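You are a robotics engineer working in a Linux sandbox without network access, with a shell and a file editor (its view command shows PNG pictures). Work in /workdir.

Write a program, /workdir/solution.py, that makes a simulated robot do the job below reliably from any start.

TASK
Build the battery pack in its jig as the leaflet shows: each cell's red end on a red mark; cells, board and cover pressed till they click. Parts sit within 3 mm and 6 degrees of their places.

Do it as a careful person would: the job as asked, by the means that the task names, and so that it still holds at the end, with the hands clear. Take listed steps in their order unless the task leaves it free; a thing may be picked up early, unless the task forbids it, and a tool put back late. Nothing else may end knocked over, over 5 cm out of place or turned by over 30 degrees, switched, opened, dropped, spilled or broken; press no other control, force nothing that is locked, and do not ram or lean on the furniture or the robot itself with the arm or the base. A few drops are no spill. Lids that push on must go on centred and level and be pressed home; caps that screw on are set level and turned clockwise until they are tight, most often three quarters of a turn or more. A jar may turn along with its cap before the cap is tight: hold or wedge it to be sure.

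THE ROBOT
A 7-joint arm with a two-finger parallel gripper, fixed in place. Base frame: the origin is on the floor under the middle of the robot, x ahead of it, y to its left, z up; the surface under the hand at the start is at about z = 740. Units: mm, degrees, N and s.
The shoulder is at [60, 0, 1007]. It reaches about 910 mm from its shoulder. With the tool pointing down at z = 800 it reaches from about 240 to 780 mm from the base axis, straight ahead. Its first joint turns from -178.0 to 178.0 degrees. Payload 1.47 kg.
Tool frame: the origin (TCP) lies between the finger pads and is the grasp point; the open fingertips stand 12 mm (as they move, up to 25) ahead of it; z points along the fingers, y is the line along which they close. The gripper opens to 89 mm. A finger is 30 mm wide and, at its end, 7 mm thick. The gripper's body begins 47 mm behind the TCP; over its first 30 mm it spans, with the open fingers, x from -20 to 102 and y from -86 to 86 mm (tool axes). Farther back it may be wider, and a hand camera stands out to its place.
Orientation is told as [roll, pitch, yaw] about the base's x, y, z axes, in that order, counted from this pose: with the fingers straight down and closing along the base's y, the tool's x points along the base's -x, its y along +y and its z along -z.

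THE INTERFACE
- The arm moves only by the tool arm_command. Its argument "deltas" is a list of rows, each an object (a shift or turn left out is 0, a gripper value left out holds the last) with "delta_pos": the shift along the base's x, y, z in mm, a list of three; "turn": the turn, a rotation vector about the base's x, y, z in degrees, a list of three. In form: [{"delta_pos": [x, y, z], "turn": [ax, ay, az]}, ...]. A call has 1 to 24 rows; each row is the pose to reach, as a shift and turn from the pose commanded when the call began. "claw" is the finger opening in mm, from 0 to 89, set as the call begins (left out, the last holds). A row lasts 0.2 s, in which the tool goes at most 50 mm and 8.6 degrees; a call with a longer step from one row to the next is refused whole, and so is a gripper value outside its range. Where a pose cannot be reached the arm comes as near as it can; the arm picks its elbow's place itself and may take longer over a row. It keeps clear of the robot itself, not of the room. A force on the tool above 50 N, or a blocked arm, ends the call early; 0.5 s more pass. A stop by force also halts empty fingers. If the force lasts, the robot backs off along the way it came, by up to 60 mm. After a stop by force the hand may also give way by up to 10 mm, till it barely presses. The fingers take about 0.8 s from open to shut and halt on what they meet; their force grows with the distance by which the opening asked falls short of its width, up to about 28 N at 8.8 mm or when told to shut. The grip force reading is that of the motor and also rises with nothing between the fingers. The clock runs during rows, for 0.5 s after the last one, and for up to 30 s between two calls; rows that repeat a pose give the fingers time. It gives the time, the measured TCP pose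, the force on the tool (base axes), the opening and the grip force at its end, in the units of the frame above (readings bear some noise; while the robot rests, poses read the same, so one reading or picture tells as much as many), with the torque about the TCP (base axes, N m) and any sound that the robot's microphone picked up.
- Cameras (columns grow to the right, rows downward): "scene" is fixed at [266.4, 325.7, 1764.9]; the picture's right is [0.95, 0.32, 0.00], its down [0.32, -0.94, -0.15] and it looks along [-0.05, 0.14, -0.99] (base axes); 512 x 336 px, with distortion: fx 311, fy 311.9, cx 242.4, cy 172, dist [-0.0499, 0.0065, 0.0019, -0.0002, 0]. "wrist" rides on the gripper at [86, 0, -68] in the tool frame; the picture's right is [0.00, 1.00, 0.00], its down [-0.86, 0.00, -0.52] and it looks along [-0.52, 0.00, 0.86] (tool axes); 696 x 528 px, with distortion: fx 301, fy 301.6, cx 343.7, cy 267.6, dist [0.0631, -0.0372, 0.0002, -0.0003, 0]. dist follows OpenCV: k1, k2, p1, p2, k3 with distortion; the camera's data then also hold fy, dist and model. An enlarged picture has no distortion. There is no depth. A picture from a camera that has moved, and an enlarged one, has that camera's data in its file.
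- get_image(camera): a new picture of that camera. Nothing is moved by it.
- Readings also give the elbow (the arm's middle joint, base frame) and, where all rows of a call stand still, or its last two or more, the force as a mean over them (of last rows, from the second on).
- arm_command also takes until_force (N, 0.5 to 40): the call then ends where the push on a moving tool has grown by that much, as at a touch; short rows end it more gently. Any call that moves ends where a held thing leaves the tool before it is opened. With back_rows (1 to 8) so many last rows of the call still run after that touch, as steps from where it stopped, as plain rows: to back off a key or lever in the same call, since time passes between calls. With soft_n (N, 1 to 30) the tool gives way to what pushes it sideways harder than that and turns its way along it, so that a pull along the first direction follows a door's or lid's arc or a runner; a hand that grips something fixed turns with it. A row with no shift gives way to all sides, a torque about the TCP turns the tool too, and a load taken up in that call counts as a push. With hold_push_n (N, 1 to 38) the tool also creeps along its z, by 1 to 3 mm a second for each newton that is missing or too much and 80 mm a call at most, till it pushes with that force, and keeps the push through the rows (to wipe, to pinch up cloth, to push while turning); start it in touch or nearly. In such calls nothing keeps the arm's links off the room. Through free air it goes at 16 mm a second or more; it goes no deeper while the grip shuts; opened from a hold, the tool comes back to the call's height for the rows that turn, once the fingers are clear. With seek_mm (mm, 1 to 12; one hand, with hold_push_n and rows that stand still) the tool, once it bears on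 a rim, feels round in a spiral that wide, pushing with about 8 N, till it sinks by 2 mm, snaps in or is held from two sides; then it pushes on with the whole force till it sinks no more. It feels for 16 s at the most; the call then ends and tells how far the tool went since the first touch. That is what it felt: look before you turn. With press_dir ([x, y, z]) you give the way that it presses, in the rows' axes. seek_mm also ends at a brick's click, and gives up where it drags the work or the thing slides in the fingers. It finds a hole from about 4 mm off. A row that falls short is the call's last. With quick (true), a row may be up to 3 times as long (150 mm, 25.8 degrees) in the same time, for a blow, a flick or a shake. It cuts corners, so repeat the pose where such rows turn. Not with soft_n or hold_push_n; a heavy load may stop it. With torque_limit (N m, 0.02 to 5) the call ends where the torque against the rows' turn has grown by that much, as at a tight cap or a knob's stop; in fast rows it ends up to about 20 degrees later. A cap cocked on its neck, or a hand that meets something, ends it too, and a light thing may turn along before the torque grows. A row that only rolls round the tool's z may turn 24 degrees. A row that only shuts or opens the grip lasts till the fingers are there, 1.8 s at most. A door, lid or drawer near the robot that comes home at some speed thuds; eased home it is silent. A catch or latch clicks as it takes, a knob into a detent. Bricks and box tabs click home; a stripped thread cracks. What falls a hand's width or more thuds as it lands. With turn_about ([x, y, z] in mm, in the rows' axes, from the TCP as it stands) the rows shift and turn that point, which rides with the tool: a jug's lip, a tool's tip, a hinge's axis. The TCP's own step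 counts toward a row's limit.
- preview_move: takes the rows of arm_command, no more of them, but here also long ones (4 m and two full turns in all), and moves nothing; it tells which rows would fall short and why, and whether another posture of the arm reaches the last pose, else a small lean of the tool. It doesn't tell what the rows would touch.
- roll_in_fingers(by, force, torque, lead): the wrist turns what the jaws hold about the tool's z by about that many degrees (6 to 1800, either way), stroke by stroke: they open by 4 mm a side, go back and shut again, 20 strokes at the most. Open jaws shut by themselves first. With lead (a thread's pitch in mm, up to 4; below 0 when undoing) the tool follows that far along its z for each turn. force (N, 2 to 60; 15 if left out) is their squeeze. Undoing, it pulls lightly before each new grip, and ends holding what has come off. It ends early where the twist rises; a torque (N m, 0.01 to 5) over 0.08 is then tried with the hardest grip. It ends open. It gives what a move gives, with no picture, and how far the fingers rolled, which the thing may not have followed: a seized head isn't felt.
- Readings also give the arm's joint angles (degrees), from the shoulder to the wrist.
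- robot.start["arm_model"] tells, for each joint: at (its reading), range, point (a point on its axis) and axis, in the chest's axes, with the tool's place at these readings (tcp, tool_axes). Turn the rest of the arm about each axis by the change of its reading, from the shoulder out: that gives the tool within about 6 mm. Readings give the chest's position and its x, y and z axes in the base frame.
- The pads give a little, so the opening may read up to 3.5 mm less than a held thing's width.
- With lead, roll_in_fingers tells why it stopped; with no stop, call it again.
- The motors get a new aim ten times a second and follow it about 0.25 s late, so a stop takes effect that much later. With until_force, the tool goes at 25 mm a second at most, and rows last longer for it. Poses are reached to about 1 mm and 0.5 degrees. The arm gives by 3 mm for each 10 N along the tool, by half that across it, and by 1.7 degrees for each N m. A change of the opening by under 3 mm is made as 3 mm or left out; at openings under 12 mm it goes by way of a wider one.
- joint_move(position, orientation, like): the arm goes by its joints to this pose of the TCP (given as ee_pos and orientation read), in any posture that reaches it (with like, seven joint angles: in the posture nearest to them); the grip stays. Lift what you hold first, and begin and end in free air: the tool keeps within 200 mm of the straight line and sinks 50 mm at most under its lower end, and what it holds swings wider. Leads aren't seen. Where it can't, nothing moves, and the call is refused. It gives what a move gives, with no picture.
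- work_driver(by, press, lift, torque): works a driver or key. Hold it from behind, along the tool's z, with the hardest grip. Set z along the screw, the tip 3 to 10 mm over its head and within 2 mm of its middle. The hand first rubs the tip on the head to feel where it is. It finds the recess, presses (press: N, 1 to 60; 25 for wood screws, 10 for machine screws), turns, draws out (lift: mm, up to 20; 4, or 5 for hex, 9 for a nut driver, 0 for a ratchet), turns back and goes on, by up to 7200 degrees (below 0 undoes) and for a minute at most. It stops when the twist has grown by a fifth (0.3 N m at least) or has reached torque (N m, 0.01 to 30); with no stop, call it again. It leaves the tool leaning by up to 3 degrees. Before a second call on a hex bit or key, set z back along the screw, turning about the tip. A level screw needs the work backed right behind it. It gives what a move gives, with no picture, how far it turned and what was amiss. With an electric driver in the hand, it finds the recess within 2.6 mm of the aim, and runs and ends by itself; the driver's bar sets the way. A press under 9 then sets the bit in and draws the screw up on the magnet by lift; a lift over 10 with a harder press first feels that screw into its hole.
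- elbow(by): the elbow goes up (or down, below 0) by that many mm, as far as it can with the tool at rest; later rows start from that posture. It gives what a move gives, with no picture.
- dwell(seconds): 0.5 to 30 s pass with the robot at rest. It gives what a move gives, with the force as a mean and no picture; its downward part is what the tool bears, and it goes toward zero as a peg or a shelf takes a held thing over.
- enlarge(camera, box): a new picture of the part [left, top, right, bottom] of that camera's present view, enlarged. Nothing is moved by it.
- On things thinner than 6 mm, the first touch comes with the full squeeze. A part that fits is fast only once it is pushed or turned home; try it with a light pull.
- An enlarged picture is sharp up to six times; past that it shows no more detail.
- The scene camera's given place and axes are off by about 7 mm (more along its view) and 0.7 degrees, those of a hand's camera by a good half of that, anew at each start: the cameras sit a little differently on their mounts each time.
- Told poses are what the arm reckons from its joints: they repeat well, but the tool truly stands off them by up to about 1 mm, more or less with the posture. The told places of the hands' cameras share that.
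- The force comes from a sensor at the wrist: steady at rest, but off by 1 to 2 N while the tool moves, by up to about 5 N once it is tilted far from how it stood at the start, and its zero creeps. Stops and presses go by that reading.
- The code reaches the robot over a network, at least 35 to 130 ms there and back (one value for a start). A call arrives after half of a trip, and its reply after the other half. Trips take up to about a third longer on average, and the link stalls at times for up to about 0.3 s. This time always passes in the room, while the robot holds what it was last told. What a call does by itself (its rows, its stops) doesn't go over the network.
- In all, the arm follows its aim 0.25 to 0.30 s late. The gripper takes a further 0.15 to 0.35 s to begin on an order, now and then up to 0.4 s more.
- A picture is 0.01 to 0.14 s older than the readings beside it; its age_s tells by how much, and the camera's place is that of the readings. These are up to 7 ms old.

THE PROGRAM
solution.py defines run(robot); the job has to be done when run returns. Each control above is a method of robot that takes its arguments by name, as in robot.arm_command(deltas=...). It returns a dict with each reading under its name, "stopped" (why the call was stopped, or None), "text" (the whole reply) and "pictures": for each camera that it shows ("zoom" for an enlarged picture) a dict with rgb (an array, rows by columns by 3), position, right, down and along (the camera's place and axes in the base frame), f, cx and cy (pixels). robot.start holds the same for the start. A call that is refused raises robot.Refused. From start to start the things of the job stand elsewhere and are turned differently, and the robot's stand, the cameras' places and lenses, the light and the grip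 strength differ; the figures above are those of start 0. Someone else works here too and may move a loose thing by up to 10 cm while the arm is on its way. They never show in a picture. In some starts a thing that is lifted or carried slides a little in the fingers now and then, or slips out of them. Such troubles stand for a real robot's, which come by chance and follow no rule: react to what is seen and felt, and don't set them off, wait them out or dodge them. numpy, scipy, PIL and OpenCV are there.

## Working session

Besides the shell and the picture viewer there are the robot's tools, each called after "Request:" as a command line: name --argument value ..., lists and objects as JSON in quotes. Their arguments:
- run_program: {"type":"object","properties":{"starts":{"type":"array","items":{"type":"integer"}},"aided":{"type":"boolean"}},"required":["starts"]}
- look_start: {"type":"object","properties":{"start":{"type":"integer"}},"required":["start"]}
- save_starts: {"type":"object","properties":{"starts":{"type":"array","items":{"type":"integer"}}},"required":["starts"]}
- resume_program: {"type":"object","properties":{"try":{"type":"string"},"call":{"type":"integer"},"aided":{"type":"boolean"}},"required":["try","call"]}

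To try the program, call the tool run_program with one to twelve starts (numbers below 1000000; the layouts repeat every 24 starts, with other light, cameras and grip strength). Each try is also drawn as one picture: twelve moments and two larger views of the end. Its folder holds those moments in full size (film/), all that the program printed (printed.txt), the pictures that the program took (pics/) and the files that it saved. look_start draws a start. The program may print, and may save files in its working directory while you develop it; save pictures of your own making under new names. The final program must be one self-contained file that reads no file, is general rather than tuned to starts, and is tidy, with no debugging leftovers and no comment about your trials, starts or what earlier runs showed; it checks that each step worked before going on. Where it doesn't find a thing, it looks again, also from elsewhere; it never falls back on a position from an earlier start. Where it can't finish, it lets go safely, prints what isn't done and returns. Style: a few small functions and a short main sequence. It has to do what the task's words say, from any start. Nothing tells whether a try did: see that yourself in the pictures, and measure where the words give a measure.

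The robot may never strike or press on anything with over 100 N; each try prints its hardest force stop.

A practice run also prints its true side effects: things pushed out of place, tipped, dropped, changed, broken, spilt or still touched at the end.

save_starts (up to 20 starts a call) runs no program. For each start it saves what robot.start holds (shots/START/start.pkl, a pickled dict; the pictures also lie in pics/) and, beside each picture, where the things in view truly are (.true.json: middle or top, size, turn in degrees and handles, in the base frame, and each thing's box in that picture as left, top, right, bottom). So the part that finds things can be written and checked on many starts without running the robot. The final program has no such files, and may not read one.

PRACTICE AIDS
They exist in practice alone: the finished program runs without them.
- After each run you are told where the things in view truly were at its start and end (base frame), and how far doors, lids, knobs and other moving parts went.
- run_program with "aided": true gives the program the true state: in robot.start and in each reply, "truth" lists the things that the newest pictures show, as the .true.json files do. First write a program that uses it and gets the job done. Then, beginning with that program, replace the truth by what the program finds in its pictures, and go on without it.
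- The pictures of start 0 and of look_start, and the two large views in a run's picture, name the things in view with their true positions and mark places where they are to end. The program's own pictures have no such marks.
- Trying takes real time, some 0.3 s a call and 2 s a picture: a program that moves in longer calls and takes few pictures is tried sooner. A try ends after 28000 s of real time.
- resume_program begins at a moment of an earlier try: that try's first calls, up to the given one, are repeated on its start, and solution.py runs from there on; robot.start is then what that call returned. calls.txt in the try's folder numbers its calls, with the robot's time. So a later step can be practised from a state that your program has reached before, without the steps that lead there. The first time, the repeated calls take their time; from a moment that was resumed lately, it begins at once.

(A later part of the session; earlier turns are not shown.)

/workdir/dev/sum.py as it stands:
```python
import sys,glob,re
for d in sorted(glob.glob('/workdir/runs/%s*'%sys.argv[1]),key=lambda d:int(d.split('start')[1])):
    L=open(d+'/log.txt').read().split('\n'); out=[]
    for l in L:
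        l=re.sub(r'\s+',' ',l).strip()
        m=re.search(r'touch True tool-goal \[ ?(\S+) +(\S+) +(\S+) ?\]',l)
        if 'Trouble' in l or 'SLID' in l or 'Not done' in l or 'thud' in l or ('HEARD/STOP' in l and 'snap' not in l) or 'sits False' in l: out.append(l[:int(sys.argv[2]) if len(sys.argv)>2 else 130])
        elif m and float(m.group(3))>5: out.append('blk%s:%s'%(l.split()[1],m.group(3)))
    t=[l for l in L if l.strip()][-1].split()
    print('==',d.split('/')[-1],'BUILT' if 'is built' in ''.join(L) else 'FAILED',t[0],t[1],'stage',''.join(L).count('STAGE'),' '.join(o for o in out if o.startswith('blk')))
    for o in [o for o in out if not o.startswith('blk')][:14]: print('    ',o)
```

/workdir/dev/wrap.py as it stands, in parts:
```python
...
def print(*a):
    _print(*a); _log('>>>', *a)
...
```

Request:
run_program --starts '[6,7,8,9,10,11,12,13,14,15,16,17]'

```text
start 6: the program ran to its end; ended at 535 s after 331 calls; force stops 0; side effects: none; picture: runs/023_start6/film.png
truly, at the start (base frame, mm): battery jig middle [3.0, 598.0, 749.0], turned 167.0 degrees; battery shell middle [-30.0, 436.0, 756.0], turned 1.0 degrees; contact plate middle [299.0, 636.0, 753.0], turned -2.0 degrees; contact plate middle [341.0, 635.0, 753.0], turned -2.0 degrees; contact plate middle [383.0, 634.0, 753.0], turned -2.0 degrees; protection board middle [188.0, 497.0, 746.0], turned 0.0 degrees; battery cover middle [-29.0, 348.0, 751.0], turned 1.0 degrees; lithium cell middle [306.0, 433.0, 753.0], turned -126.0 degrees; lithium cell middle [209.0, 364.0, 753.0], turned -103.0 degrees; lithium cell middle [425.0, 289.0, 749.0], turned -178.0 degrees; lithium cell middle [433.0, 434.0, 749.0], turned -48.0 degrees; lithium cell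 middle [431.0, 361.0, 749.0], turned 9.0 degrees; lithium cell middle [278.0, 265.0, 749.0], turned -6.0 degrees; cell tray middle [255.0, 380.0, 747.0], turned 0.0 degrees
truly, at the end (base frame, mm): battery jig middle [3.0, 598.0, 749.0], turned 167.0 degrees; battery shell middle [3.0, 598.0, 764.0], turned -13.0 degrees; contact plate middle [37.0, 591.0, 763.0], turned -12.0 degrees; protection board middle [3.0, 598.0, 779.0], turned -12.0 degrees; battery cover middle [3.0, 598.0, 771.0], turned -13.0 degrees; lithium cell middle [7.0, 614.0, 764.0], turned -13.0 degrees; shell tray middle [-29.0, 392.0, 743.0], turned 1.0 degrees; battery leaflet middle [166.0, 806.0, 873.0], turned -2.0 degrees; label printer middle [-238.0, 705.0, 802.0], turned 0.0 degrees; plate tray middle [318.0, 604.0, 746.0], turned -1.0 degrees; cell tray middle [255.0, 380.0, 747.0], turned 0.0 degrees; label printer cord middle [-244.0, 923.0, 768.0]; laptop service cover middle [-400.0, 487.0, 761.0], turned -4.0 degrees; usb stick middle [-375.0, 838.0, 832.0], turned 0.0 degrees
truly, parts that move: print key slides from 0 (shut) to 2 (open) mm: -0 at the start, -0 to -0 on the way, -0 at the end
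The battery pack is built.

start 7: the program ran to its end; ended at 562 s after 351 calls; force stops 0; side effects: none; picture: runs/023_start7/film.png
truly, at the start (base frame, mm): battery jig middle [465.0, 518.0, 749.0], turned 149.0 degrees; battery shell middle [325.0, 432.0, 756.0], turned -48.0 degrees; contact plate middle [622.0, 396.0, 753.0], turned -28.0 degrees; contact plate middle [659.0, 376.0, 753.0], turned -28.0 degrees; contact plate middle [696.0, 357.0, 753.0], turned -28.0 degrees; contact plate middle [733.0, 337.0, 753.0], turned -28.0 degrees; protection board middle [662.0, 265.0, 753.0], turned 153.0 degrees; battery cover middle [260.0, 373.0, 751.0], turned -48.0 degrees; lithium cell middle [294.0, 229.0, 749.0], turned 130.0 degrees; lithium cell middle [587.0, 130.0, 749.0], turned -135.0 degrees; lithium cell middle [444.0, 76.0, 749.0], turned 124.0 degrees; lithium cell middle [649.0, 109.0, 749.0], turned 142.0 degrees; lithium cell middle [576.0, 40.0, 749.0], turned -155.0 degrees; lithium cell middle [517.0, 194.0, 753.0], turned -45.0 degrees; cell tray middle [484.0, 195.0, 747.0], turned -45.0 degrees
truly, at the end (base frame, mm): battery jig middle [465.0, 518.0, 749.0], turned 149.0 degrees; battery shell middle [466.0, 518.0, 764.0], turned -31.0 degrees; contact plate middle [496.0, 500.0, 763.0], turned -29.0 degrees; protection board middle [466.0, 518.0, 779.0], turned -31.0 degrees; battery cover middle [466.0, 518.0, 771.0], turned -31.0 degrees; lithium cell middle [457.0, 504.0, 764.0], turned -31.0 degrees; shell tray middle [293.0, 402.0, 743.0], turned -48.0 degrees; battery leaflet middle [691.0, 645.0, 873.0], turned -40.0 degrees; label printer middle [365.0, 773.0, 802.0], turned -45.0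 degrees; plate tray middle [663.0, 338.0, 746.0], turned -28.0 degrees; cell tray middle [484.0, 195.0, 747.0], turned -45.0 degrees; label printer cord middle [515.0, 931.0, 768.0]; laptop service cover middle [96.0, 733.0, 761.0], turned -49.0 degrees
truly, parts that move: print key slides from 0 (shut) to 2 (open) mm: -0 at the start, -0 to -0 on the way, -0 at the end
The battery pack is built.

start 8: the program ran to its end; ended at 569 s after 347 calls; force stops 0; side effects: none; picture: runs/023_start8/film.png
truly, at the start (base frame, mm): battery jig middle [110.0, 545.0, 749.0], turned 0.0 degrees; battery shell middle [43.0, 408.0, 756.0], turned 2.0 degrees; contact plate middle [292.0, 604.0, 753.0], turned 0.0 degrees; contact plate middle [334.0, 604.0, 753.0], turned 0.0 degrees; contact plate middle [376.0, 604.0, 753.0], turned 0.0 degrees; contact plate middle [418.0, 604.0, 753.0], turned 0.0 degrees; protection board middle [454.0, 704.0, 746.0], turned 20.0 degrees; battery cover middle [45.0, 321.0, 751.0], turned 2.0 degrees; lithium cell middle [166.0, 644.0, 749.0], turned -106.0 degrees; lithium cell middle [355.0, 328.0, 753.0], turned 180.0 degrees; lithium cell middle [442.0, 311.0, 749.0], turned -132.0 degrees; lithium cell middle [491.0, 469.0, 749.0], turned -62.0 degrees; lithium cell middle [365.0, 425.0, 753.0], turned 83.0 degrees; lithium cell middle [495.0, 566.0, 749.0], turned 127.0 degrees; print key middle [-160.0, 667.0, 831.0], slid to -0.0 (shut 0.0, open 2.0); label printer middle [-188.0, 705.0, 802.0], turned 0.0 degrees
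truly, at the end (base frame, mm): battery jig middle [110.0, 545.0, 749.0], turned 0.0 degrees; battery shell middle [110.0, 545.0, 764.0], turned 0.0 degrees; contact plate middle [145.0, 546.0, 763.0], turned 0.0 degrees; protection board middle [110.0, 545.0, 779.0], turned 0.0 degrees; battery cover middle [110.0, 545.0, 771.0], turned 0.0 degrees; lithium cell middle [110.0, 529.0, 764.0], turned 0.0 degrees; shell tray middle [44.0, 365.0, 743.0], turned 2.0 degrees; battery leaflet middle [119.0, 806.0, 873.0], turned 1.0 degrees; plate tray middle [355.0, 573.0, 746.0], turned 0.0 degrees; cell tray middle [305.0, 380.0, 747.0], turned 0.0 degrees; label printer middle [-188.0, 705.0, 802.0], turned 0.0 degrees
truly, parts that move: print key slides from 0 (shut) to 2 (open) mm: -0 at the start, -0 to -0 on the way, -0 at the end
The battery pack is built.

start 9: the program ran to its end; ended at 605 s after 406 calls; force stops 0; side effects: none; picture: runs/023_start9/film.png
truly, at the start (base frame, mm): battery jig middle [10.0, 595.0, 749.0], turned 0.0 degrees; battery shell middle [-81.0, 473.0, 756.0], turned -1.0 degrees; contact plate middle [199.0, 644.0, 753.0], turned 5.0 degrees; contact plate middle [241.0, 648.0, 753.0], turned 5.0 degrees; contact plate middle [283.0, 651.0, 753.0], turned 5.0 degrees; contact plate middle [324.0, 655.0, 753.0], turned 5.0 degrees; protection board middle [390.0, 583.0, 746.0], turned 83.0 degrees; battery cover middle [-82.0, 385.0, 751.0], turned -1.0 degrees; lithium cell middle [80.0, 383.0, 749.0], turned -84.0 degrees; lithium cell middle [255.0, 378.0, 753.0], turned -180.0 degrees; lithium cell middle [155.0, 430.0, 753.0], turned -180.0 degrees; lithium cell middle [372.0, 393.0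, 749.0], turned 84.0 degrees; lithium cell middle [249.0, 450.0, 753.0], turned -115.0 degrees; lithium cell middle [71.0, 492.0, 749.0], turned -87.0 degrees; shell tray middle [-81.0, 429.0, 743.0], turned -1.0 degrees; cell tray middle [205.0, 430.0, 747.0], turned 0.0 degrees
truly, at the end (base frame, mm): battery jig middle [10.0, 595.0, 749.0], turned 0.0 degrees; battery shell middle [10.0, 595.0, 764.0], turned 0.0 degrees; contact plate middle [45.0, 596.0, 763.0], turned 0.0 degrees; protection board middle [10.0, 595.0, 779.0], turned 0.0 degrees; battery cover middle [10.0, 595.0, 771.0], turned 0.0 degrees; lithium cell middle [10.0, 612.0, 764.0], turned 0.0 degrees; shell tray middle [-81.0, 429.0, 743.0], turned -1.0 degrees; battery leaflet middle [50.0, 832.0, 873.0], turned -4.0 degrees; plate tray middle [264.0, 618.0, 746.0], turned 5.0 degrees; cell tray middle [205.0, 430.0, 747.0], turned 0.0 degrees; label printer middle [-288.0, 755.0, 802.0], turned 0.0 degrees
Trouble: the cell does not go into its seat
The battery pack is built.

start 10: the program ran to its end; ended at 538 s after 335 calls; force stops 0; side effects: none; picture: runs/023_start10/film.png
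truly, at the start (base frame, mm): battery jig middle [556.0, -129.0, 749.0], turned -78.0 degrees; battery shell middle [359.0, -66.0, 756.0], turned -89.0 degrees; contact plate middle [552.0, -341.0, 753.0], turned -91.0 degrees; contact plate middle [551.0, -383.0, 753.0], turned -91.0 degrees; contact plate middle [551.0, -425.0, 753.0], turned -91.0 degrees; contact plate middle [550.0, -467.0, 753.0], turned -91.0 degrees; protection board middle [636.0, -441.0, 746.0], turned -85.0 degrees; battery cover middle [271.0, -67.0, 751.0], turned -89.0 degrees; lithium cell middle [318.0, -408.0, 753.0], turned -178.0 degrees; lithium cell middle [320.0, -481.0, 749.0], turned -172.0 degrees; lithium cell middle [397.0, -526.0, 749.0], turned 171.0 degrees; lithium cell middle [484.0, -540.0, 749.0], turned 112.0 degrees; lithium cell middle [318.0, -286.0, 753.0], turned -51.0 degrees; lithium cell middle [386.0, -395.0, 753.0], turned 91.0 degrees; cell tray middle [334.0, -346.0, 747.0], turned -89.0 degrees
truly, at the end (base frame, mm): battery jig middle [556.0, -129.0, 749.0], turned -78.0 degrees; battery shell middle [556.0, -129.0, 764.0], turned -78.0 degrees; contact plate middle [564.0, -163.0, 763.0], turned -78.0 degrees; protection board middle [556.0, -129.0, 779.0], turned -78.0 degrees; battery cover middle [556.0, -129.0, 771.0], turned -78.0 degrees; lithium cell middle [573.0, -126.0, 764.0], turned -78.0 degrees; battery leaflet middle [784.0, -208.0, 873.0], turned -97.0 degrees; shell tray middle [315.0, -67.0, 743.0], turned -89.0 degrees; label printer middle [655.0, 138.0, 802.0], turned -90.0 degrees; plate tray middle [519.0, -403.0, 746.0], turned -91.0 degrees; cell tray middle [333.0, -346.0, 747.0], turned -89.0 degrees; label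 printer cord middle [873.0, 144.0, 768.0]
truly, parts that move: print key slides from 0 (shut) to 2 (open) mm: -0 at the start, -0 to -0 on the way, -0 at the end
The battery pack is built.

start 11: the program ran to its end; ended at 475 s after 312 calls; force stops 0; side effects: none; picture: runs/023_start11/film.png
truly, at the start (base frame, mm): battery jig middle [495.0, -60.0, 749.0], turned -90.0 degrees; battery shell middle [372.0, 29.0, 756.0], turned -92.0 degrees; contact plate middle [546.0, -255.0, 753.0], turned -83.0 degrees; contact plate middle [552.0, -297.0, 753.0], turned -83.0 degrees; contact plate middle [557.0, -339.0, 753.0], turned -83.0 degrees; contact plate middle [562.0, -380.0, 753.0], turned -83.0 degrees; protection board middle [472.0, -361.0, 757.0], turned 77.0 degrees; battery cover middle [284.0, 32.0, 751.0], turned -92.0 degrees; lithium cell middle [602.0, -144.0, 749.0], turned -36.0 degrees; lithium cell middle [233.0, -417.0, 749.0], turned 126.0 degrees; lithium cell middle [332.0, -130.0, 749.0], turned 13.0 degrees; lithium cell middle [330.0, -305.0, 753.0], turned -90.0 degrees; lithium cell middle [382.0, -205.0, 753.0], turned -90.0 degrees; lithium cell middle [335.0, -429.0, 749.0], turned -123.0 degrees; print key middle [617.0, 210.0, 831.0], slid to -0.0 (shut 0.0, open 2.0); shell tray middle [328.0, 30.0, 743.0], turned -92.0 degrees
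truly, at the end (base frame, mm): battery jig middle [495.0, -60.0, 749.0], turned -90.0 degrees; battery shell middle [495.0, -60.0, 764.0], turned -90.0 degrees; contact plate middle [496.0, -95.0, 763.0], turned -90.0 degrees; protection board middle [495.0, -60.0, 779.0], turned -90.0 degrees; battery cover middle [495.0, -60.0, 771.0], turned -90.0 degrees; lithium cell middle [512.0, -60.0, 764.0], turned -90.0 degrees; shell tray middle [328.0, 30.0, 743.0], turned -92.0 degrees; battery leaflet middle [754.0, -146.0, 873.0], turned -88.0 degrees; cell tray middle [330.0, -255.0, 747.0], turned -90.0 degrees; plate tray middle [522.0, -321.0, 746.0], turned -83.0 degrees; label printer middle [655.0, 238.0, 802.0], turned -90.0 degrees
truly, parts that move: print key slides from 0 (shut) to 2 (open) mm: -0 at the start, -0 to -0 on the way, -0 at the end
The battery pack is built.

start 12: the program ran to its end; ended at 519 s after 343 calls; force stops 0; side effects: none; picture: runs/023_start12/film.png
truly, at the start (base frame, mm): battery jig middle [60.0, 595.0, 749.0], turned 0.0 degrees; battery shell middle [-27.0, 473.0, 756.0], turned 4.0 degrees; contact plate middle [243.0, 653.0, 753.0], turned 5.0 degrees; contact plate middle [285.0, 657.0, 753.0], turned 5.0 degrees; contact plate middle [326.0, 660.0, 753.0], turned 5.0 degrees; contact plate middle [368.0, 663.0, 753.0], turned 5.0 degrees; protection board middle [403.0, 522.0, 746.0], turned 63.0 degrees; battery cover middle [-21.0, 385.0, 751.0], turned 4.0 degrees; lithium cell middle [424.0, 389.0, 749.0], turned 111.0 degrees; lithium cell middle [136.0, 399.0, 749.0], turned 90.0 degrees; lithium cell middle [205.0, 430.0, 753.0], turned 180.0 degrees; lithium cell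 middle [305.0, 430.0, 753.0], turned 0.0 degrees; lithium cell middle [454.0, 699.0, 749.0], turned 12.0 degrees; lithium cell middle [305.0, 482.0, 753.0], turned 180.0 degrees; shell tray middle [-24.0, 429.0, 743.0], turned 4.0 degrees; cell tray middle [255.0, 430.0, 747.0], turned 0.0 degrees
truly, at the end (base frame, mm): battery jig middle [60.0, 595.0, 749.0], turned 0.0 degrees; battery shell middle [60.0, 595.0, 764.0], turned 0.0 degrees; contact plate middle [95.0, 596.0, 763.0], turned 1.0 degrees; protection board middle [60.0, 595.0, 779.0], turned 0.0 degrees; battery cover middle [60.0, 595.0, 771.0], turned 0.0 degrees; lithium cell middle [60.0, 579.0, 764.0], turned 0.0 degrees; shell tray middle [-24.0, 429.0, 743.0], turned 4.0 degrees; battery leaflet middle [167.0, 821.0, 873.0], turned -1.0 degrees; plate tray middle [308.0, 627.0, 746.0], turned 5.0 degrees; cell tray middle [255.0, 430.0, 747.0], turned 0.0 degrees; print key middle [-210.0, 717.0, 831.0], slid to -0.0 (shut 0.0, open 2.0); label printer middle [-238.0, 755.0, 802.0], turned 0.0 degrees
truly, parts that move: print key slides from 0 (shut) to 2 (open) mm: -0 at the start, -0 to -0 on the way, -0 at the end
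The battery pack is built.

start 13: the program ran to its end; ended at 431 s after 264 calls; force stops 0; side effects: none; picture: runs/023_start13/film.png
truly, at the start (base frame, mm): battery jig middle [495.0, -10.0, 749.0], turned -90.0 degrees; battery shell middle [378.0, 73.0, 756.0], turned -85.0 degrees; contact plate middle [554.0, -192.0, 753.0], turned -90.0 degrees; contact plate middle [554.0, -234.0, 753.0], turned -90.0 degrees; contact plate middle [554.0, -276.0, 753.0], turned -90.0 degrees; contact plate middle [554.0, -318.0, 753.0], turned -90.0 degrees; protection board middle [357.0, -365.0, 746.0], turned -175.0 degrees; battery cover middle [290.0, 66.0, 751.0], turned -85.0 degrees; lithium cell middle [472.0, -393.0, 749.0], turned 112.0 degrees; lithium cell middle [312.0, -269.0, 753.0], turned 112.0 degrees; lithium cell middle [334.0, -147.0, 753.0], turned 92.0 degrees; lithium cell middle [250.0, -347.0, 749.0], turned 107.0 degrees; lithium cell middle [528.0, -392.0, 749.0], turned -111.0 degrees; lithium cell middle [389.0, -245.0, 753.0], turned 92.0 degrees; plate tray middle [522.0, -255.0, 746.0], turned -90.0 degrees; cell tray middle [336.0, -197.0, 747.0], turned -88.0 degrees
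truly, at the end (base frame, mm): battery jig middle [495.0, -10.0, 749.0], turned -90.0 degrees; battery shell middle [495.0, -10.0, 764.0], turned -90.0 degrees; contact plate middle [480.0, 67.0, 756.0], turned 21.0 degrees; contact plate middle [495.0, 24.0, 763.0], turned -90.0 degrees; contact plate middle [496.0, 93.0, 765.0], turned -90.0 degrees; contact plate middle [496.0, -45.0, 763.0], turned -90.0 degrees; protection board middle [357.0, -365.0, 746.0], turned -175.0 degrees; battery cover middle [290.0, 66.0, 751.0], turned -85.0 degrees; lithium cell middle [472.0, -393.0, 749.0], turned 112.0 degrees; lithium cell middle [312.0, -269.0, 753.0], turned 112.0 degrees; lithium cell middle [250.0, -347.0, 749.0], turned 107.0 degrees; lithium cell middle [528.0, -392.0, 749.0], turned -111.0 degrees; lithium cell middle [389.0, -245.0, 753.0], turned 92.0 degrees; plate tray middle [524.0, -255.0, 746.0], turned -90.0 degrees; battery leaflet middle [738.0, -146.0, 873.0], turned -99.0 degrees; cell tray middle [336.0, -197.0, 747.0], turned -88.0 degrees
truly, parts that move: print key slides from 0 (shut) to 2 (open) mm: -0 at the start, -0 to -0 on the way, -0 at the end
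Trouble: a move was stopped: stopped in row 10: the held thing left the tool; the commanded pose is now the measured one
Trouble: the contact plate is not where it was seen
Trouble: the contact plate is not where it was seen
Trouble: the contact plate is not where it was seen
Trouble: the contact plate is not where it was seen
Trouble: the contact plate is not where it was seen
Trouble: the contact plate is not where it was seen
Trouble: the contact plate is not where it was seen
Trouble: the contact plate is not where it was seen
Not done: contact plate, cell, cell, cell, cell, cell, cell, board, cover

start 14: the program ran to its end; ended at 630 s after 411 calls; force stops 0; side effects: none; picture: runs/023_start14/film.png
truly, at the start (base frame, mm): battery jig middle [545.0, 40.0, 749.0], turned -90.0 degrees; battery shell middle [424.0, 115.0, 756.0], turned -90.0 degrees; contact plate middle [599.0, -167.0, 753.0], turned -91.0 degrees; contact plate middle [598.0, -209.0, 753.0], turned -91.0 degrees; contact plate middle [598.0, -251.0, 753.0], turned -91.0 degrees; contact plate middle [597.0, -293.0, 753.0], turned -91.0 degrees; protection board middle [530.0, -306.0, 754.0], turned 99.0 degrees; battery cover middle [336.0, 115.0, 751.0], turned -90.0 degrees; lithium cell middle [328.0, -105.0, 753.0], turned -90.0 degrees; lithium cell middle [328.0, -205.0, 753.0], turned 90.0 degrees; lithium cell middle [401.0, -30.0, 749.0], turned 15.0 degrees; lithium cell middle [342.0, -315.0, 749.0], turned -118.0 degrees; lithium cell middle [429.0, -300.0, 749.0], turned 19.0 degrees; lithium cell middle [432.0, -205.0, 753.0], turned 90.0 degrees; cell tray middle [380.0, -155.0, 747.0], turned -90.0 degrees; plate tray middle [566.0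, -230.0, 746.0], turned -91.0 degrees
truly, at the end (base frame, mm): battery jig middle [545.0, 40.0, 749.0], turned -90.0 degrees; battery shell middle [545.0, 40.0, 764.0], turned -90.0 degrees; protection board middle [545.0, 40.0, 779.0], turned -90.0 degrees; battery cover middle [545.0, 40.0, 771.0], turned -90.0 degrees; lithium cell middle [529.0, 40.0, 764.0], turned -90.0 degrees; shell tray middle [380.0, 115.0, 743.0], turned -90.0 degrees; cell tray middle [378.0, -155.0, 747.0], turned -90.0 degrees; plate tray middle [563.0, -230.0, 746.0], turned -91.0 degrees; battery leaflet middle [802.0, -110.0, 873.0], turned -77.0 degrees; print key middle [667.0, 310.0, 831.0], slid to -0.0 (shut 0.0, open 2.0); label printer middle [705.0, 338.0, 802.0], turned -90.0 degrees
truly, parts that move: print key slides from 0 (shut) to 2 (open) mm: -0 at the start, -0 to -0 on the way, -0 at the end
Trouble: the board does not go into its seat
The battery pack is built.

start 15: the program ran to its end; ended at 557 s after 352 calls; force stops 0; side effects: none; picture: runs/023_start15/film.png
truly, at the start (base frame, mm): battery jig middle [110.0, 595.0, 749.0], turned 0.0 degrees; battery shell middle [49.0, 482.0, 756.0], turned -3.0 degrees; contact plate middle [285.0, 644.0, 753.0], turned 7.0 degrees; contact plate middle [327.0, 649.0, 753.0], turned 7.0 degrees; contact plate middle [369.0, 655.0, 753.0], turned 7.0 degrees; contact plate middle [410.0, 660.0, 753.0], turned 7.0 degrees; protection board middle [402.0, 566.0, 753.0], turned -169.0 degrees; battery cover middle [44.0, 394.0, 751.0], turned -3.0 degrees; lithium cell middle [475.0, 411.0, 749.0], turned -40.0 degrees; lithium cell middle [380.0, 313.0, 749.0], turned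 169.0 degrees; lithium cell middle [68.0, 313.0, 749.0], turned 3.0 degrees; lithium cell middle [466.0, 495.0, 749.0], turned -176.0 degrees; lithium cell middle [346.0, 425.0, 753.0], turned 72.0 degrees; lithium cell middle [491.0, 642.0, 749.0], turned 115.0 degrees; cell tray middle [305.0, 430.0, 747.0], turned 0.0 degrees; shell tray middle [47.0, 438.0, 743.0], turned -3.0 degrees
truly, at the end (base frame, mm): battery jig middle [110.0, 595.0, 749.0], turned 0.0 degrees; battery shell middle [110.0, 595.0, 764.0], turned 0.0 degrees; contact plate middle [145.0, 596.0, 763.0], turned 2.0 degrees; protection board middle [110.0, 595.0, 779.0], turned 0.0 degrees; battery cover middle [110.0, 595.0, 771.0], turned 0.0 degrees; lithium cell middle [110.0, 579.0, 764.0], turned 0.0 degrees; shell tray middle [47.0, 438.0, 743.0], turned -3.0 degrees; plate tray middle [352.0, 620.0, 746.0], turned 7.0 degrees; cell tray middle [305.0, 430.0, 747.0], turned 0.0 degrees; battery leaflet middle [230.0, 855.0, 873.0], turned -3.0 degrees; label printer middle [-188.0, 755.0, 802.0], turned 0.0 degrees
truly, parts that move: print key slides from 0 (shut) to 2 (open) mm: -0 at the start, -0 to -0 on the way, -0 at the end
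Trouble: a move was stopped: stopped in row 5: the held thing left the tool; the commanded pose is now the measured one
Trouble: a move was stopped: stopped in row 18: the held thing left the tool; the commanded pose is now the measured one
The battery pack is built.

start 16: the program ran to its end; ended at 687 s after 421 calls; force stops 0; side effects: none; picture: runs/023_start16/film.png
truly, at the start (base frame, mm): battery jig middle [113.0, 601.0, 749.0], turned -165.0 degrees; battery shell middle [30.0, 442.0, 756.0], turned 1.0 degrees; contact plate middle [292.0, 604.0, 753.0], turned 0.0 degrees; contact plate middle [334.0, 604.0, 753.0], turned 0.0 degrees; contact plate middle [376.0, 604.0, 753.0], turned 0.0 degrees; contact plate middle [418.0, 604.0, 753.0], turned 0.0 degrees; protection board middle [415.0, 509.0, 756.0], turned -22.0 degrees; battery cover middle [32.0, 354.0, 751.0], turned 1.0 degrees; lithium cell middle [355.0, 364.0, 753.0], turned 74.0 degrees; lithium cell middle [168.0, 408.0, 749.0], turned 87.0 degrees; lithium cell middle [465.0, 339.0, 749.0], turned -22.0 degrees; lithium cell middle [486.0, 425.0, 749.0], turned 66.0 degrees; lithium cell middle [255.0, 432.0, 753.0], turned 0.0 degrees; lithium cell middle [355.0, 432.0, 753.0], turned 180.0 degrees; cell tray middle [305.0, 380.0, 747.0], turned 0.0 degrees; shell tray middle [31.0, 398.0, 743.0], turned 1.0 degrees
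truly, at the end (base frame, mm): battery jig middle [113.0, 601.0, 749.0], turned -165.0 degrees; battery shell middle [113.0, 601.0, 764.0], turned 15.0 degrees; contact plate middle [146.0, 611.0, 763.0], turned 15.0 degrees; protection board middle [113.0, 601.0, 779.0], turned 15.0 degrees; battery cover middle [113.0, 601.0, 771.0], turned 15.0 degrees; lithium cell middle [117.0, 585.0, 764.0], turned 15.0 degrees; battery leaflet middle [236.0, 794.0, 873.0], turned 1.0 degrees; shell tray middle [31.0, 398.0, 743.0], turned 1.0 degrees; plate tray middle [356.0, 568.0, 746.0], turned 0.0 degrees; print key middle [-160.0, 667.0, 831.0], slid to -0.0 (shut 0.0, open 2.0); cell tray middle [305.0, 379.0, 747.0], turned 0.0 degrees; label printer middle [-188.0, 705.0, 802.0], turned 0.0 degrees
truly, parts that move: print key slides from 0 (shut) to 2 (open) mm: -0 at the start, -0 to -0 on the way, -0 at the end
Trouble: the fingers did not shut on the cell
Trouble: a move was stopped: stopped in row 5: the held thing left the tool; the commanded pose is now the measured one
Trouble: a move was stopped: stopped in row 5: the held thing left the tool; the commanded pose is now the measured one
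Trouble: a move was stopped: stopped in row 5: the held thing left the tool; the commanded pose is now the measured one
The battery pack is built.

start 17: the program ran to its end; ended at 639 s after 392 calls; force stops 0; side effects: none; picture: runs/023_start17/film.png
truly, at the start (base frame, mm): battery jig middle [60.0, 595.0, 749.0], turned 0.0 degrees; battery shell middle [16.0, 460.0, 756.0], turned -3.0 degrees; contact plate middle [241.0, 642.0, 753.0], turned 0.0 degrees; contact plate middle [283.0, 642.0, 753.0], turned 0.0 degrees; contact plate middle [325.0, 641.0, 753.0], turned 0.0 degrees; contact plate middle [367.0, 641.0, 753.0], turned 0.0 degrees; protection board middle [451.0, 649.0, 746.0], turned 85.0 degrees; battery cover middle [12.0, 372.0, 751.0], turned -3.0 degrees; lithium cell middle [232.0, 361.0, 753.0], turned 0.0 degrees; lithium cell middle [332.0, 361.0, 753.0], turned -180.0 degrees; lithium cell middle [408.0, 391.0, 749.0], turned -92.0 degrees; lithium cell middle [442.0, 518.0, 749.0], turned 66.0 degrees; lithium cell middle [229.0, 446.0, 753.0], turned -58.0 degrees; lithium cell middle [159.0, 686.0, 749.0], turned -125.0 degrees; shell tray middle [14.0, 416.0, 743.0], turned -3.0 degrees; cell tray middle [282.0, 413.0, 747.0], turned 0.0 degrees
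truly, at the end (base frame, mm): battery jig middle [60.0, 595.0, 749.0], turned 0.0 degrees; battery shell middle [60.0, 595.0, 764.0], turned 0.0 degrees; contact plate middle [-44.0, 595.0, 763.0], turned 0.0 degrees; protection board middle [451.0, 649.0, 746.0], turned 85.0 degrees; battery cover middle [12.0, 372.0, 751.0], turned -3.0 degrees; lithium cell middle [-9.0, 578.0, 764.0], turned 0.0 degrees; lithium cell middle [-9.0, 611.0, 764.0], turned 0.0 degrees; lithium cell middle [60.0, 578.0, 764.0], turned 0.0 degrees; lithium cell middle [129.0, 578.0, 764.0], turned 0.0 degrees; lithium cell middle [60.0, 611.0, 764.0], turned 0.0 degrees; lithium cell middle [129.0, 611.0, 764.0], turned 0.0 degrees; plate tray middle [303.0, 609.0, 746.0], turned 0.0 degrees; cell tray middle [282.0, 413.0, 747.0], turned 0.0 degrees; battery leaflet middle [161.0, 847.0, 873.0], turned -5.0 degrees
truly, parts that move: print key slides from 0 (shut) to 2 (open) mm: -0 at the start, -0 to -0 on the way, -0 at the end
Trouble: a pose is out of reach
Trouble: a pose is out of reach
Trouble: a pose is out of reach
Trouble: a pose is out of reach
Trouble: a pose is out of reach
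Trouble: a pose is out of reach
Trouble: a pose is out of reach
Not done: board, cover
```

```bash
cd /workdir; python dev/sum.py 023 110; grep -n -A12 "left the tool" runs/023_start13/log.txt | cut -c1-170 | head -30; tail -32 runs/023_start17/log.txt | cut -c1-200 | head -16
```

```text
== 023_start6 BUILT 535 #331 stage 0 blk#35:5.2 blk#156:5.2 blk#228:5.2 blk#301:5.8 blk#323:6.1
== 023_start7 BUILT 561 #351 stage 1 blk#136:6.6 blk#155:14. blk#164:6.1 blk#190:6. blk#213:13.1 blk#222:6.1 blk#260:6. blk#285:6. blk#311:5.1 blk#320:6.9 blk#342:7.4
     93 #53 hold contact plate share 1.00 [-2.2 -0.3 0.2 0. 1.2 -0. ] w 51.2 SLID
     208 #130 hold cell share 0.91 [ 2.1 0.3 0.6 0. -0.2 0.1] w 17.9 SLID
     349 #216 hold cell share 1.00 [ 1.7 0.1 -0.7 -0. -6.1 0.2] w 18.2 SLID
     503 #314 hold board share 0.57 [ 1.9 0. 0. -0. -0.1 0.1] w 12.2 SLID
== 023_start8 BUILT 569 #347 stage 0 blk#54:5.9 blk#59:5.9 blk#64:7.4 blk#88:6.2 blk#93:5.4 blk#98:6.7 blk#165:6. blk#191:5.3 blk#221:5.7 blk#246:5.7 blk#268:6. blk#294:6.2 blk#317:6.6 blk#339:6.7
     424 #262 hold cell share 0.93 [-1.5 0.7 -0.6 -0. -0.2 0.1] w 18.5 SLID
== 023_start9 BUILT 605 #406 stage 1 blk#111:5.3 blk#140:5.9 blk#162:14.8 blk#167:14.9 blk#172:14.6 blk#177:14.7 blk#182:14.9 blk#187:14.6 blk#192:14.8 blk#197:14.6 blk#202:14.9 blk#207:14.9 blk#211:7.7 blk#241:5.7 blk#267:6.3 blk#289:5.7 blk#314:6. blk#339:5.9 blk#377:6.9 blk#399:7.
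     202 #134 hold cell share 0.85 [-1.3 0.3 -1.5 -0. 1.3 0.1] w 18.0 SLID
     246 #160 hold cell share 0.75 [-2.7 0.7 -2.1 -0. 4.3 -0.1] w 16.9 SLID
     303 #213 >>> Trouble: the cell does not go into its seat
     325 #225 sits False cell share 0.00 [ 0. 0. 0. -0. 0. 0.]
== 023_start10 BUILT 538 #335 stage 0 blk#132:13.5 blk#137:13.3 blk#146:6. blk#169:5.7 blk#194:5.8 blk#219:6. blk#241:13.6 blk#250:5.9 blk#271:13.7 blk#280:6.1 blk#304:6.8 blk#327:7.
     94 #53 hold contact plate share 1.00 [-1.9 0.1 0.2 -0.1 1. 0.1] w 51.2 SLID
     222 #140 hold cell share 0.93 [ 1.7 -0.1 0.6 0. 0.7 -0.1] w 18.0 SLID
     391 #244 hold cell share 0.93 [ 2. 0.4 -0.2 0. -0.2 0.1] w 18.0 SLID
== 023_start11 BUILT 475 #312 stage 0 blk#134:6.1 blk#156:5.7 blk#180:6.1 blk#202:5.6 blk#228:5.6 blk#256:5.5 blk#280:6.4 blk#303:6.4
== 023_start12 BUILT 519 #343 stage 1 blk#135:6.2 blk#154:13.7 blk#159:13.6 blk#164:13.6 blk#173:6.4 blk#195:6. blk#237:6.1 blk#257:13.5 blk#266:6.3 blk#288:6.3 blk#313:6.9 blk#335:7.5
     246 #167 hold cell share 0.77 [ 1.4 0.4 0.7 -0. 0.7 -0.2] w 17.9 SLID
== 023_start13 FAILED 430 #264 stage 0 blk#75:7.4 blk#116:5.2 blk#121:5.8 blk#126:8.8 blk#150:5.2
     84 #51 HEARD/STOP None stopped in row 10: the held thing left the tool; the commanded pose is now the measured
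     87 #51 >>> Trouble: a move was stopped: stopped in row 10: the held thing left the tool; the commanded pose is
     108 #62 sits False contact plate share 0.00 [ 0. 0. 0. 0. -0. -0.]
     127 #73 hold contact plate share 0.79 [-1.8 0.7 -1. 0. 3. 0.1] w 51.1 SLID
     152 #91 >>> Trouble: the contact plate is not where it was seen
     174 #103 sits False contact plate share 0.00 [ 0. 0. 0. -0. 0. -0.]
     191 #114 hold contact plate share 0.79 [-1.7 0.9 -0.8 -0. 3.5 0. ] w 51.1 SLID
     263 #166 >>> Trouble: the contact plate is not where it was seen
     285 #178 sits False contact plate share 0.00 [ 0. -0. -0. -0. -0. 0.]
     294 #183 >>> Trouble: the contact plate is not where it was seen
     317 #195 sits False contact plate share 0.00 [ 0. 0. 0. 0. -0. -0.]
     321 #199 >>> Trouble: the contact plate is not where it was seen
     343 #211 sits False contact plate share 0.00 [ 0. 0. -0. -0. -0. 0.]
     347 #215 >>> Trouble: the contact plate is not where it was seen
== 023_start14 BUILT 630 #411 stage 1 blk#145:6. blk#168:6.2 blk#190:6. blk#217:6.2 blk#241:6.1 blk#279:6.1 blk#302:7.7 blk#307:7.3 blk#312:7.7 blk#322:7.6 blk#332:7.4 blk#342:7.3 blk#347:7.4 blk#381:6.9 blk#403:7.2
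     249 #162 hold cell share 0.86 [ 1.6 -1.2 -0.1 -0. -0.6 -0.2] w 17.9 SLID
     466 #300 hold board share 0.66 [-1.7 -0.9 0.7 -0. -1.6 -0.1] w 12.2 SLID
     540 #353 >>> Trouble: the board does not go into its seat
     562 #365 sits False board share 0.07 [-1. -2.9 -0.1 -0. 0.3 1.2]
== 023_start15 BUILT 557 #352 stage 1 blk#131:13.8 blk#140:6.7 blk#163:6.5 blk#187:7. blk#230:6.5 blk#253:6.6 blk#296:6.3 blk#321:7.4 blk#344:7.8
     281 #181 hold cell share 0.93 [ 1.6 -0.7 0.2 0. -0.3 -0. ] w 18.0 SLID
     310 #201 HEARD/STOP None stopped in row 5: the held thing left the tool; the commanded pose is now the measure
     312 #201 >>> Trouble: a move was stopped: stopped in row 5: the held thing left the tool; the commanded pose i
     334 #214 sits False cell share 0.00 [ 0. 0. 0. 0. -0. 0.]
     421 #269 HEARD/STOP None stopped in row 18: the held thing left the tool; the commanded pose is now the measur
     425 #269 >>> Trouble: a move was stopped: stopped in row 18: the held thing left the tool; the commanded pose 
     446 #280 sits False cell share 0.00 [ 0. -0. 0. 0. -0. -0.]
     499 #315 hold board share 0.55 [ 1.6 -1.1 -0.4 -0. -0.2 -0. ] w 12.0 SLID
== 023_start16 BUILT 687 #421 stage 2 blk#139:6.2 blk#163:5.9 blk#206:5.7 blk#277:5.8 blk#303:6.3 blk#346:5.8 blk#370:6.6 blk#413:6.9
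     243 #157 hold cell share 0.83 [-0.8 -1.1 -1.4 0. 3. 0.1] w 17.9 SLID
     275 #178 >>> Trouble: the fingers did not shut on the cell
     298 #190 sits False cell share 0.00 [-0. 0. 0. -0. 0. 0.]
     369 #235 HEARD/STOP None stopped in row 5: the held thing left the tool; the commanded pose is now the measure
     371 #235 >>> Trouble: a move was stopped: stopped in row 5: the held thing left the tool; the commanded pose i
     393 #247 sits False cell share 0.00 [ 0. 0. 0. 0. -0. 0.]
     514 #317 HEARD/STOP None stopped in row 5: the held thing left the tool; the commanded pose is now the measure
     515 #317 >>> Trouble: a move was stopped: stopped in row 5: the held thing left the tool; the commanded pose i
     539 #330 sits False cell share 0.00 [ 0. 0. -0. 0. 0. 0.]
     627 #385 HEARD/STOP None stopped in row 5: the held thing left the tool; the commanded pose is now the measure
     628 #385 >>> Trouble: a move was stopped: stopped in row 5: the held thing left the tool; the commanded pose i
     650 #397 sits False cover share 0.15 [-0.1 -1.4 -0. 0. 0.1 0.9]
     664 #407 hold cover share 0.98 [ 0.6 -1.1 -6.8 0. 0.6 0.1] w 57.3 SLID
== 023_start17 FAILED 639 #392 stage 1 blk#135:5.5 blk#160:5.8 blk#179:13.7 blk#188:5.6 blk#210:5.8 blk#251:5.7 blk#277:5.6
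     201 #129 hold cell share 0.84 [ 1.8 0.4 0.4 0. 0.6 -0.3] w 17.9 SLID
     285 #182 hold cell share 0.82 [ 1.4 -0.5 0.5 0. -0.3 -0.3] w 17.9 SLID
     390 #245 hold cell share 0.84 [ 1.4 0.8 0.6 0. 0.5 -0.4] w 17.9 SLID
     471 #292 >>> Trouble: a pose is out of reach
     474 #295 >>> Trouble: a pose is out of reach
     496 #306 sits False board share 0.04 [-0.2 -2.3 0. 0. 0. -0.5]
     504 #311 >>> Trouble: a pose is out of reach
     533 #327 sits False board share 0.03 [ 0.6 -2.1 0. 0. -0.1 -1. ]
     542 #334 >>> Trouble: a pose is out of reach
     565 #346 sits False board share 0.05 [ 0.8 -1.6 0. -0. -0.1 0.2]
     574 #353 >>> Trouble: a pose is out of reach
     596 #365 sits False board share 0.04 [ 0.4 -1.3 0. -0. -0.1 -1.7]
     604 #370 >>> Trouble: a pose is out of reach
     630 #385 sits False board share 0.04 [ 0.9 -2.4 0. 0. -0. -0.9]
14:   84 #51    HEARD/STOP None stopped in row 10: the held thing left the tool; the commanded pose is now the measured one [ 0.5 -0.2  0. ]
15:   87 #51 >>> Trouble: a move was stopped: stopped in row 10: the held thing left the tool; the commanded pose is now the measured one
16-   92 #55 survey jig [-432  293   12    0] | shell tray [-513  131    0    5] | cell tray [-246  132    0    1] | plate tray [-187  320    0    0] | cell [-196  186   
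17-   98 #57   locate jig share 0.86 [-431.8  291.8   11.6    0.    -0.    -0.1] moved [ 0.3 -1.  -0.3  0.  -0.  -0. ]
18-   98 #57   inspect play [0.26, 0.45, 0.03] share 0.92
19-  108 #62 sits False contact plate share 0.00 [ 0.  0.  0.  0. -0. -0.]
20-  117 #67   locate contact plate share 0.68 [-165.7  352.     4.2    0.     1.7   -0.2] moved [ 0.3 -0.5 -0.   0.   1.7  0.1]
21-  122 #70   took contact plate w 51.1 cost 0.0 direct [  0.    0.   30.3   0.    0.  180. ] dev [-0.2  0.   0. ] room 29 stretch 496
22-  127 #73   hold contact plate share 0.79 [-1.8  0.7 -1.   0.   3.   0.1] w 51.1 SLID
23-  131 #75   touch True tool-goal [ 0.2 -0.3  7.4] z 794.5 F [ 0.5 -0.1  0.2]
24-  133 #78   hold contact plate share 0.76 [-0.3 -0.2 -0.2  0.   0.1  0. ] w 51.1 
25-  138 #80   touch True tool-goal [0.1 1.  0.3] z 787.4 F [0.4 1.2 0.4]
26-  143 #85 sits True contact plate share 0.87 [-1.2  0.6  0.1 -0.1 -0.5 -1.5]
27-  147 #87   inspect play [0.61, 0.5, 0.01] share 0.92
  467 #289   locate board share 0.72 [-37.6 348.6   0.4   0.7   6.6  84.5] moved [ 1.7 -1.2  1.1  7.6 -0.2  0.2]
  471 #292 >>> Trouble: a pose is out of reach
  474 #295 >>> Trouble: a pose is out of reach
  480 #299 survey jig [-431  300   12   -1] | shell tray [-480  120    0   -4] | cell tray [-211  113    0   -1] | plate tray [-187  310    0   -1] | board [-38 348  -2  84] | cover [-482   77    4   
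  485 #301   locate jig share 0.84 [-430.2  297.8   11.9    0.     0.    -0.9] moved [ 0.5 -2.  -0.1  0.  -0.  -0. ]
  485 #301   inspect play [0.28, -0.38, 0.07] share 0.00
  496 #306 sits False board share 0.04 [-0.2 -2.3  0.   0.   0.  -0.5]
  504 #311 >>> Trouble: a pose is out of reach
  517 #320 survey jig [-431  299   12   -1] | shell tray [-479  119    0   -4] | cell tray [-211  113    0   -1] | plate tray [-187  310    0   -1] | board [-38 348  -2  84] | cover [-482   77    4   
  523 #322   locate jig share 0.85 [-430.2  298.    12.     0.    -0.    -0.9] moved [ 0.7 -1.4  0.   0.  -0.   0.1]
  523 #322   inspect play [0.28, -0.38, 0.07] share 0.00
  533 #327 sits False board share 0.03 [ 0.6 -2.1  0.   0.  -0.1 -1. ]
  538 #331   locate board share 0.71 [-37.8 348.8   0.4   0.7   6.6  84.5] moved [ 1.1 -0.1  2.3  8.4  0.1  0.1]
  542 #334 >>> Trouble: a pose is out of reach
  549 #339 survey jig [-431  299   12   -1] | shell tray [-479  119    0   -4] | cell tray [-210  112    0   -1] | plate tray [-186  309    0   -1] | board [-38 347  -1  84] | cover [-482   76    3   
  554 #341   locate jig share 0.85 [-430.1  297.8   11.9    0.    -0.    -0.9] moved [ 0.5 -0.7 -0.1  0.  -0.  -0. ]
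```

```bash
cd /workdir; sed -n 6,16p runs/023_start13/log.txt | cut -c1-170; sed -n 46,60p runs/023_start13/calls.txt | cut -c1-220; ls runs/023_start13 runs/023_start13/pics | head -40; cat dev/rec.py
```

```text
   49 #27   locate shell share 0.92 [-514.   175.     4.1   -0.     0.     4.5] moved [ 1.1 -0.5  0.8  0.   0.1  0. ]
   55 #30   took shell w 57.3 cost 1.5 direct [ 0.   0.  25.5  0.   0.   0. ] dev [-0.1  0.   0.3] room 62 stretch 253
   58 #33   hold shell share 0.94 [-0.5  0.9  0.2  0.1  0.1  0.2] w 57.3 
   64 #35   touch True tool-goal [-0.2 -0.6  1.9] z 778.0 F [ 0.3 -0.1 -0.4]
   68 #40 sits True shell share 0.87 [ 0.2  0.7  0.2  0.   0.1 -0. ]
   72 #42   inspect play [0.25, 0.48, 0.01] share 0.92
   78 #46   locate contact plate share 0.97 [-249.8  351.1    4.2    0.     0.2   -0.1] moved [-1.  -0.6  0.1  0.   0.2 -0. ]
   83 #49   took contact plate w 51.1 cost 0.0 direct [ 0.   0.  30.3  0.   0.   0. ] dev [-0.   0.   0.1] room 41 stretch 456
   84 #51    HEARD/STOP None stopped in row 10: the held thing left the tool; the commanded pose is now the measured one [ 0.5 -0.2  0. ]
   87 #51 >>> Trouble: a move was stopped: stopped in row 10: the held thing left the tool; the commanded pose is now the measured one
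   92 #55 survey jig [-432  293   12    0] | shell tray [-513  131    0    5] | cell tray [-246  132    0    1] | plate tray [-187  320    0    0] | cell [-196  186   12 
46 77.7 s enlarge
47 79.0 s arm_command
48 81.5 s arm_command
49 82.9 s arm_command
50 84.5 s arm_command
51 86.8 s arm_command
52 90.4 s arm_command
53 90.5 s enlarge
54 92.1 s arm_command
55 92.2 s enlarge
56 98.1 s arm_command
57 98.1 s enlarge
58 101.8 s arm_command
59 101.9 s enlarge
60 107.0 s arm_command
runs/023_start13:
calls.txt
film
film.png
log.txt
pics
printed.txt
rec.pkl
solution.py

runs/023_start13/pics:
000_scene.json
000_scene.png
000_wrist.json
000_wrist.png
001_scene.json
001_scene.png
006_wrist.json
006_wrist.png
008_zoom.json
008_zoom.png
010_zoom.json
010_zoom.png
013_zoom.json
013_zoom.png
015_zoom.json
015_zoom.png
018_zoom.json
018_zoom.png
020_zoom.json
020_zoom.png
023_zoom.json
023_zoom.png
025_zoom.json
025_zoom.png
028_zoom.json
028_zoom.png
030_zoom.json
030_zoom.png
033_zoom.json
import sys,json; sys.path.insert(0,'/workdir/dev')
from t_cal import *
MODELS={m.name:m for m in list(globals().values()) if isinstance(m,Model)}
def load(run):
    d=glob.glob('/workdir/runs/'+run+'*')[0]; rec,frame,width=pickle.load(open(d+'/rec.pkl','rb'))
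    zs=sorted(glob.glob(d+'/pics/*_zoom.png'),key=lambda f:int(os.path.basename(f).split('_')[0]))
    def view(meta):
        k,mount,mat,tool,opening=meta; p=json.load(open(zs[k][:-3]+'json')); p['rgb']=cv2.imread(zs[k])[:,:,::-1]
        return View(p,mount,mat,[carry(tool,c) for _,c in hand(opening,0.8)])
    return rec,view,frame,width
def model_of(r):
    m=MODELS[r['name']]; b=[(MODELS[n],s) for n,s in r['built']]
    if r['by'] in('inspect',): return m.among(b[1:])
    if r['name']=='jig' and r['by']!='pick_out': return m.among(b)
    return m
def overlay(r,view,where=None):
    return [tag(draw(view(v),[(model_of(r),r['result'][0] if where is None else where)]),'#%d %s %.2f'%(r['n'],r['by'][:8],r['result'][1])) for v in r['views']]
if __name__=='__main__':
    rec,view,frame,width=load(sys.argv[1]); ims=[]
    for a in sys.argv[2:]:
        n,_,name=a.partition(':'); rs=[r for r in rec if r['n']==int(n) and r['name'].startswith(name) and r['by']!='pick_out']
        ims+=overlay(max(rs,key=lambda r:r['result'][1]),view)
    mont(ims,'/workdir/pics/a.png',3 if len(ims)>4 else 2,.95)
```

```bash
cd /workdir; python - <<'E'
import cv2,numpy as np
a=[cv2.imread('runs/023_start13/pics/%03d_zoom.png'%k) for k in (55,57,87,46)]
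a=[cv2.resize(i,(696,528)) for i in a]
cv2.imwrite('pics/a.png',np.vstack([np.hstack(a[:2]),np.hstack(a[2:])]))
print(cv2.imread('runs/023_start13/pics/057_zoom.png').shape)
E
```

```text
[ WARN:0@0.011] global loadsave.cpp:275 findDecoder imread_('runs/023_start13/pics/055_zoom.png'): can't open/read file: check file path/integrity
[ WARN:0@0.011] global loadsave.cpp:275 findDecoder imread_('runs/023_start13/pics/057_zoom.png'): can't open/read file: check file path/integrity
[ WARN:0@0.011] global loadsave.cpp:275 findDecoder imread_('runs/023_start13/pics/087_zoom.png'): can't open/read file: check file path/integrity
[ WARN:0@0.011] global loadsave.cpp:275 findDecoder imread_('runs/023_start13/pics/046_zoom.png'): can't open/read file: check file path/integrity
Traceback (most recent call last):
  File "<stdin>", line 3, in <module>
cv2.error: OpenCV(4.12.0) /io/opencv/modules/imgproc/src/resize.cpp:4208: error: (-215:Assertion failed) !ssize.empty() in function 'resize'
```

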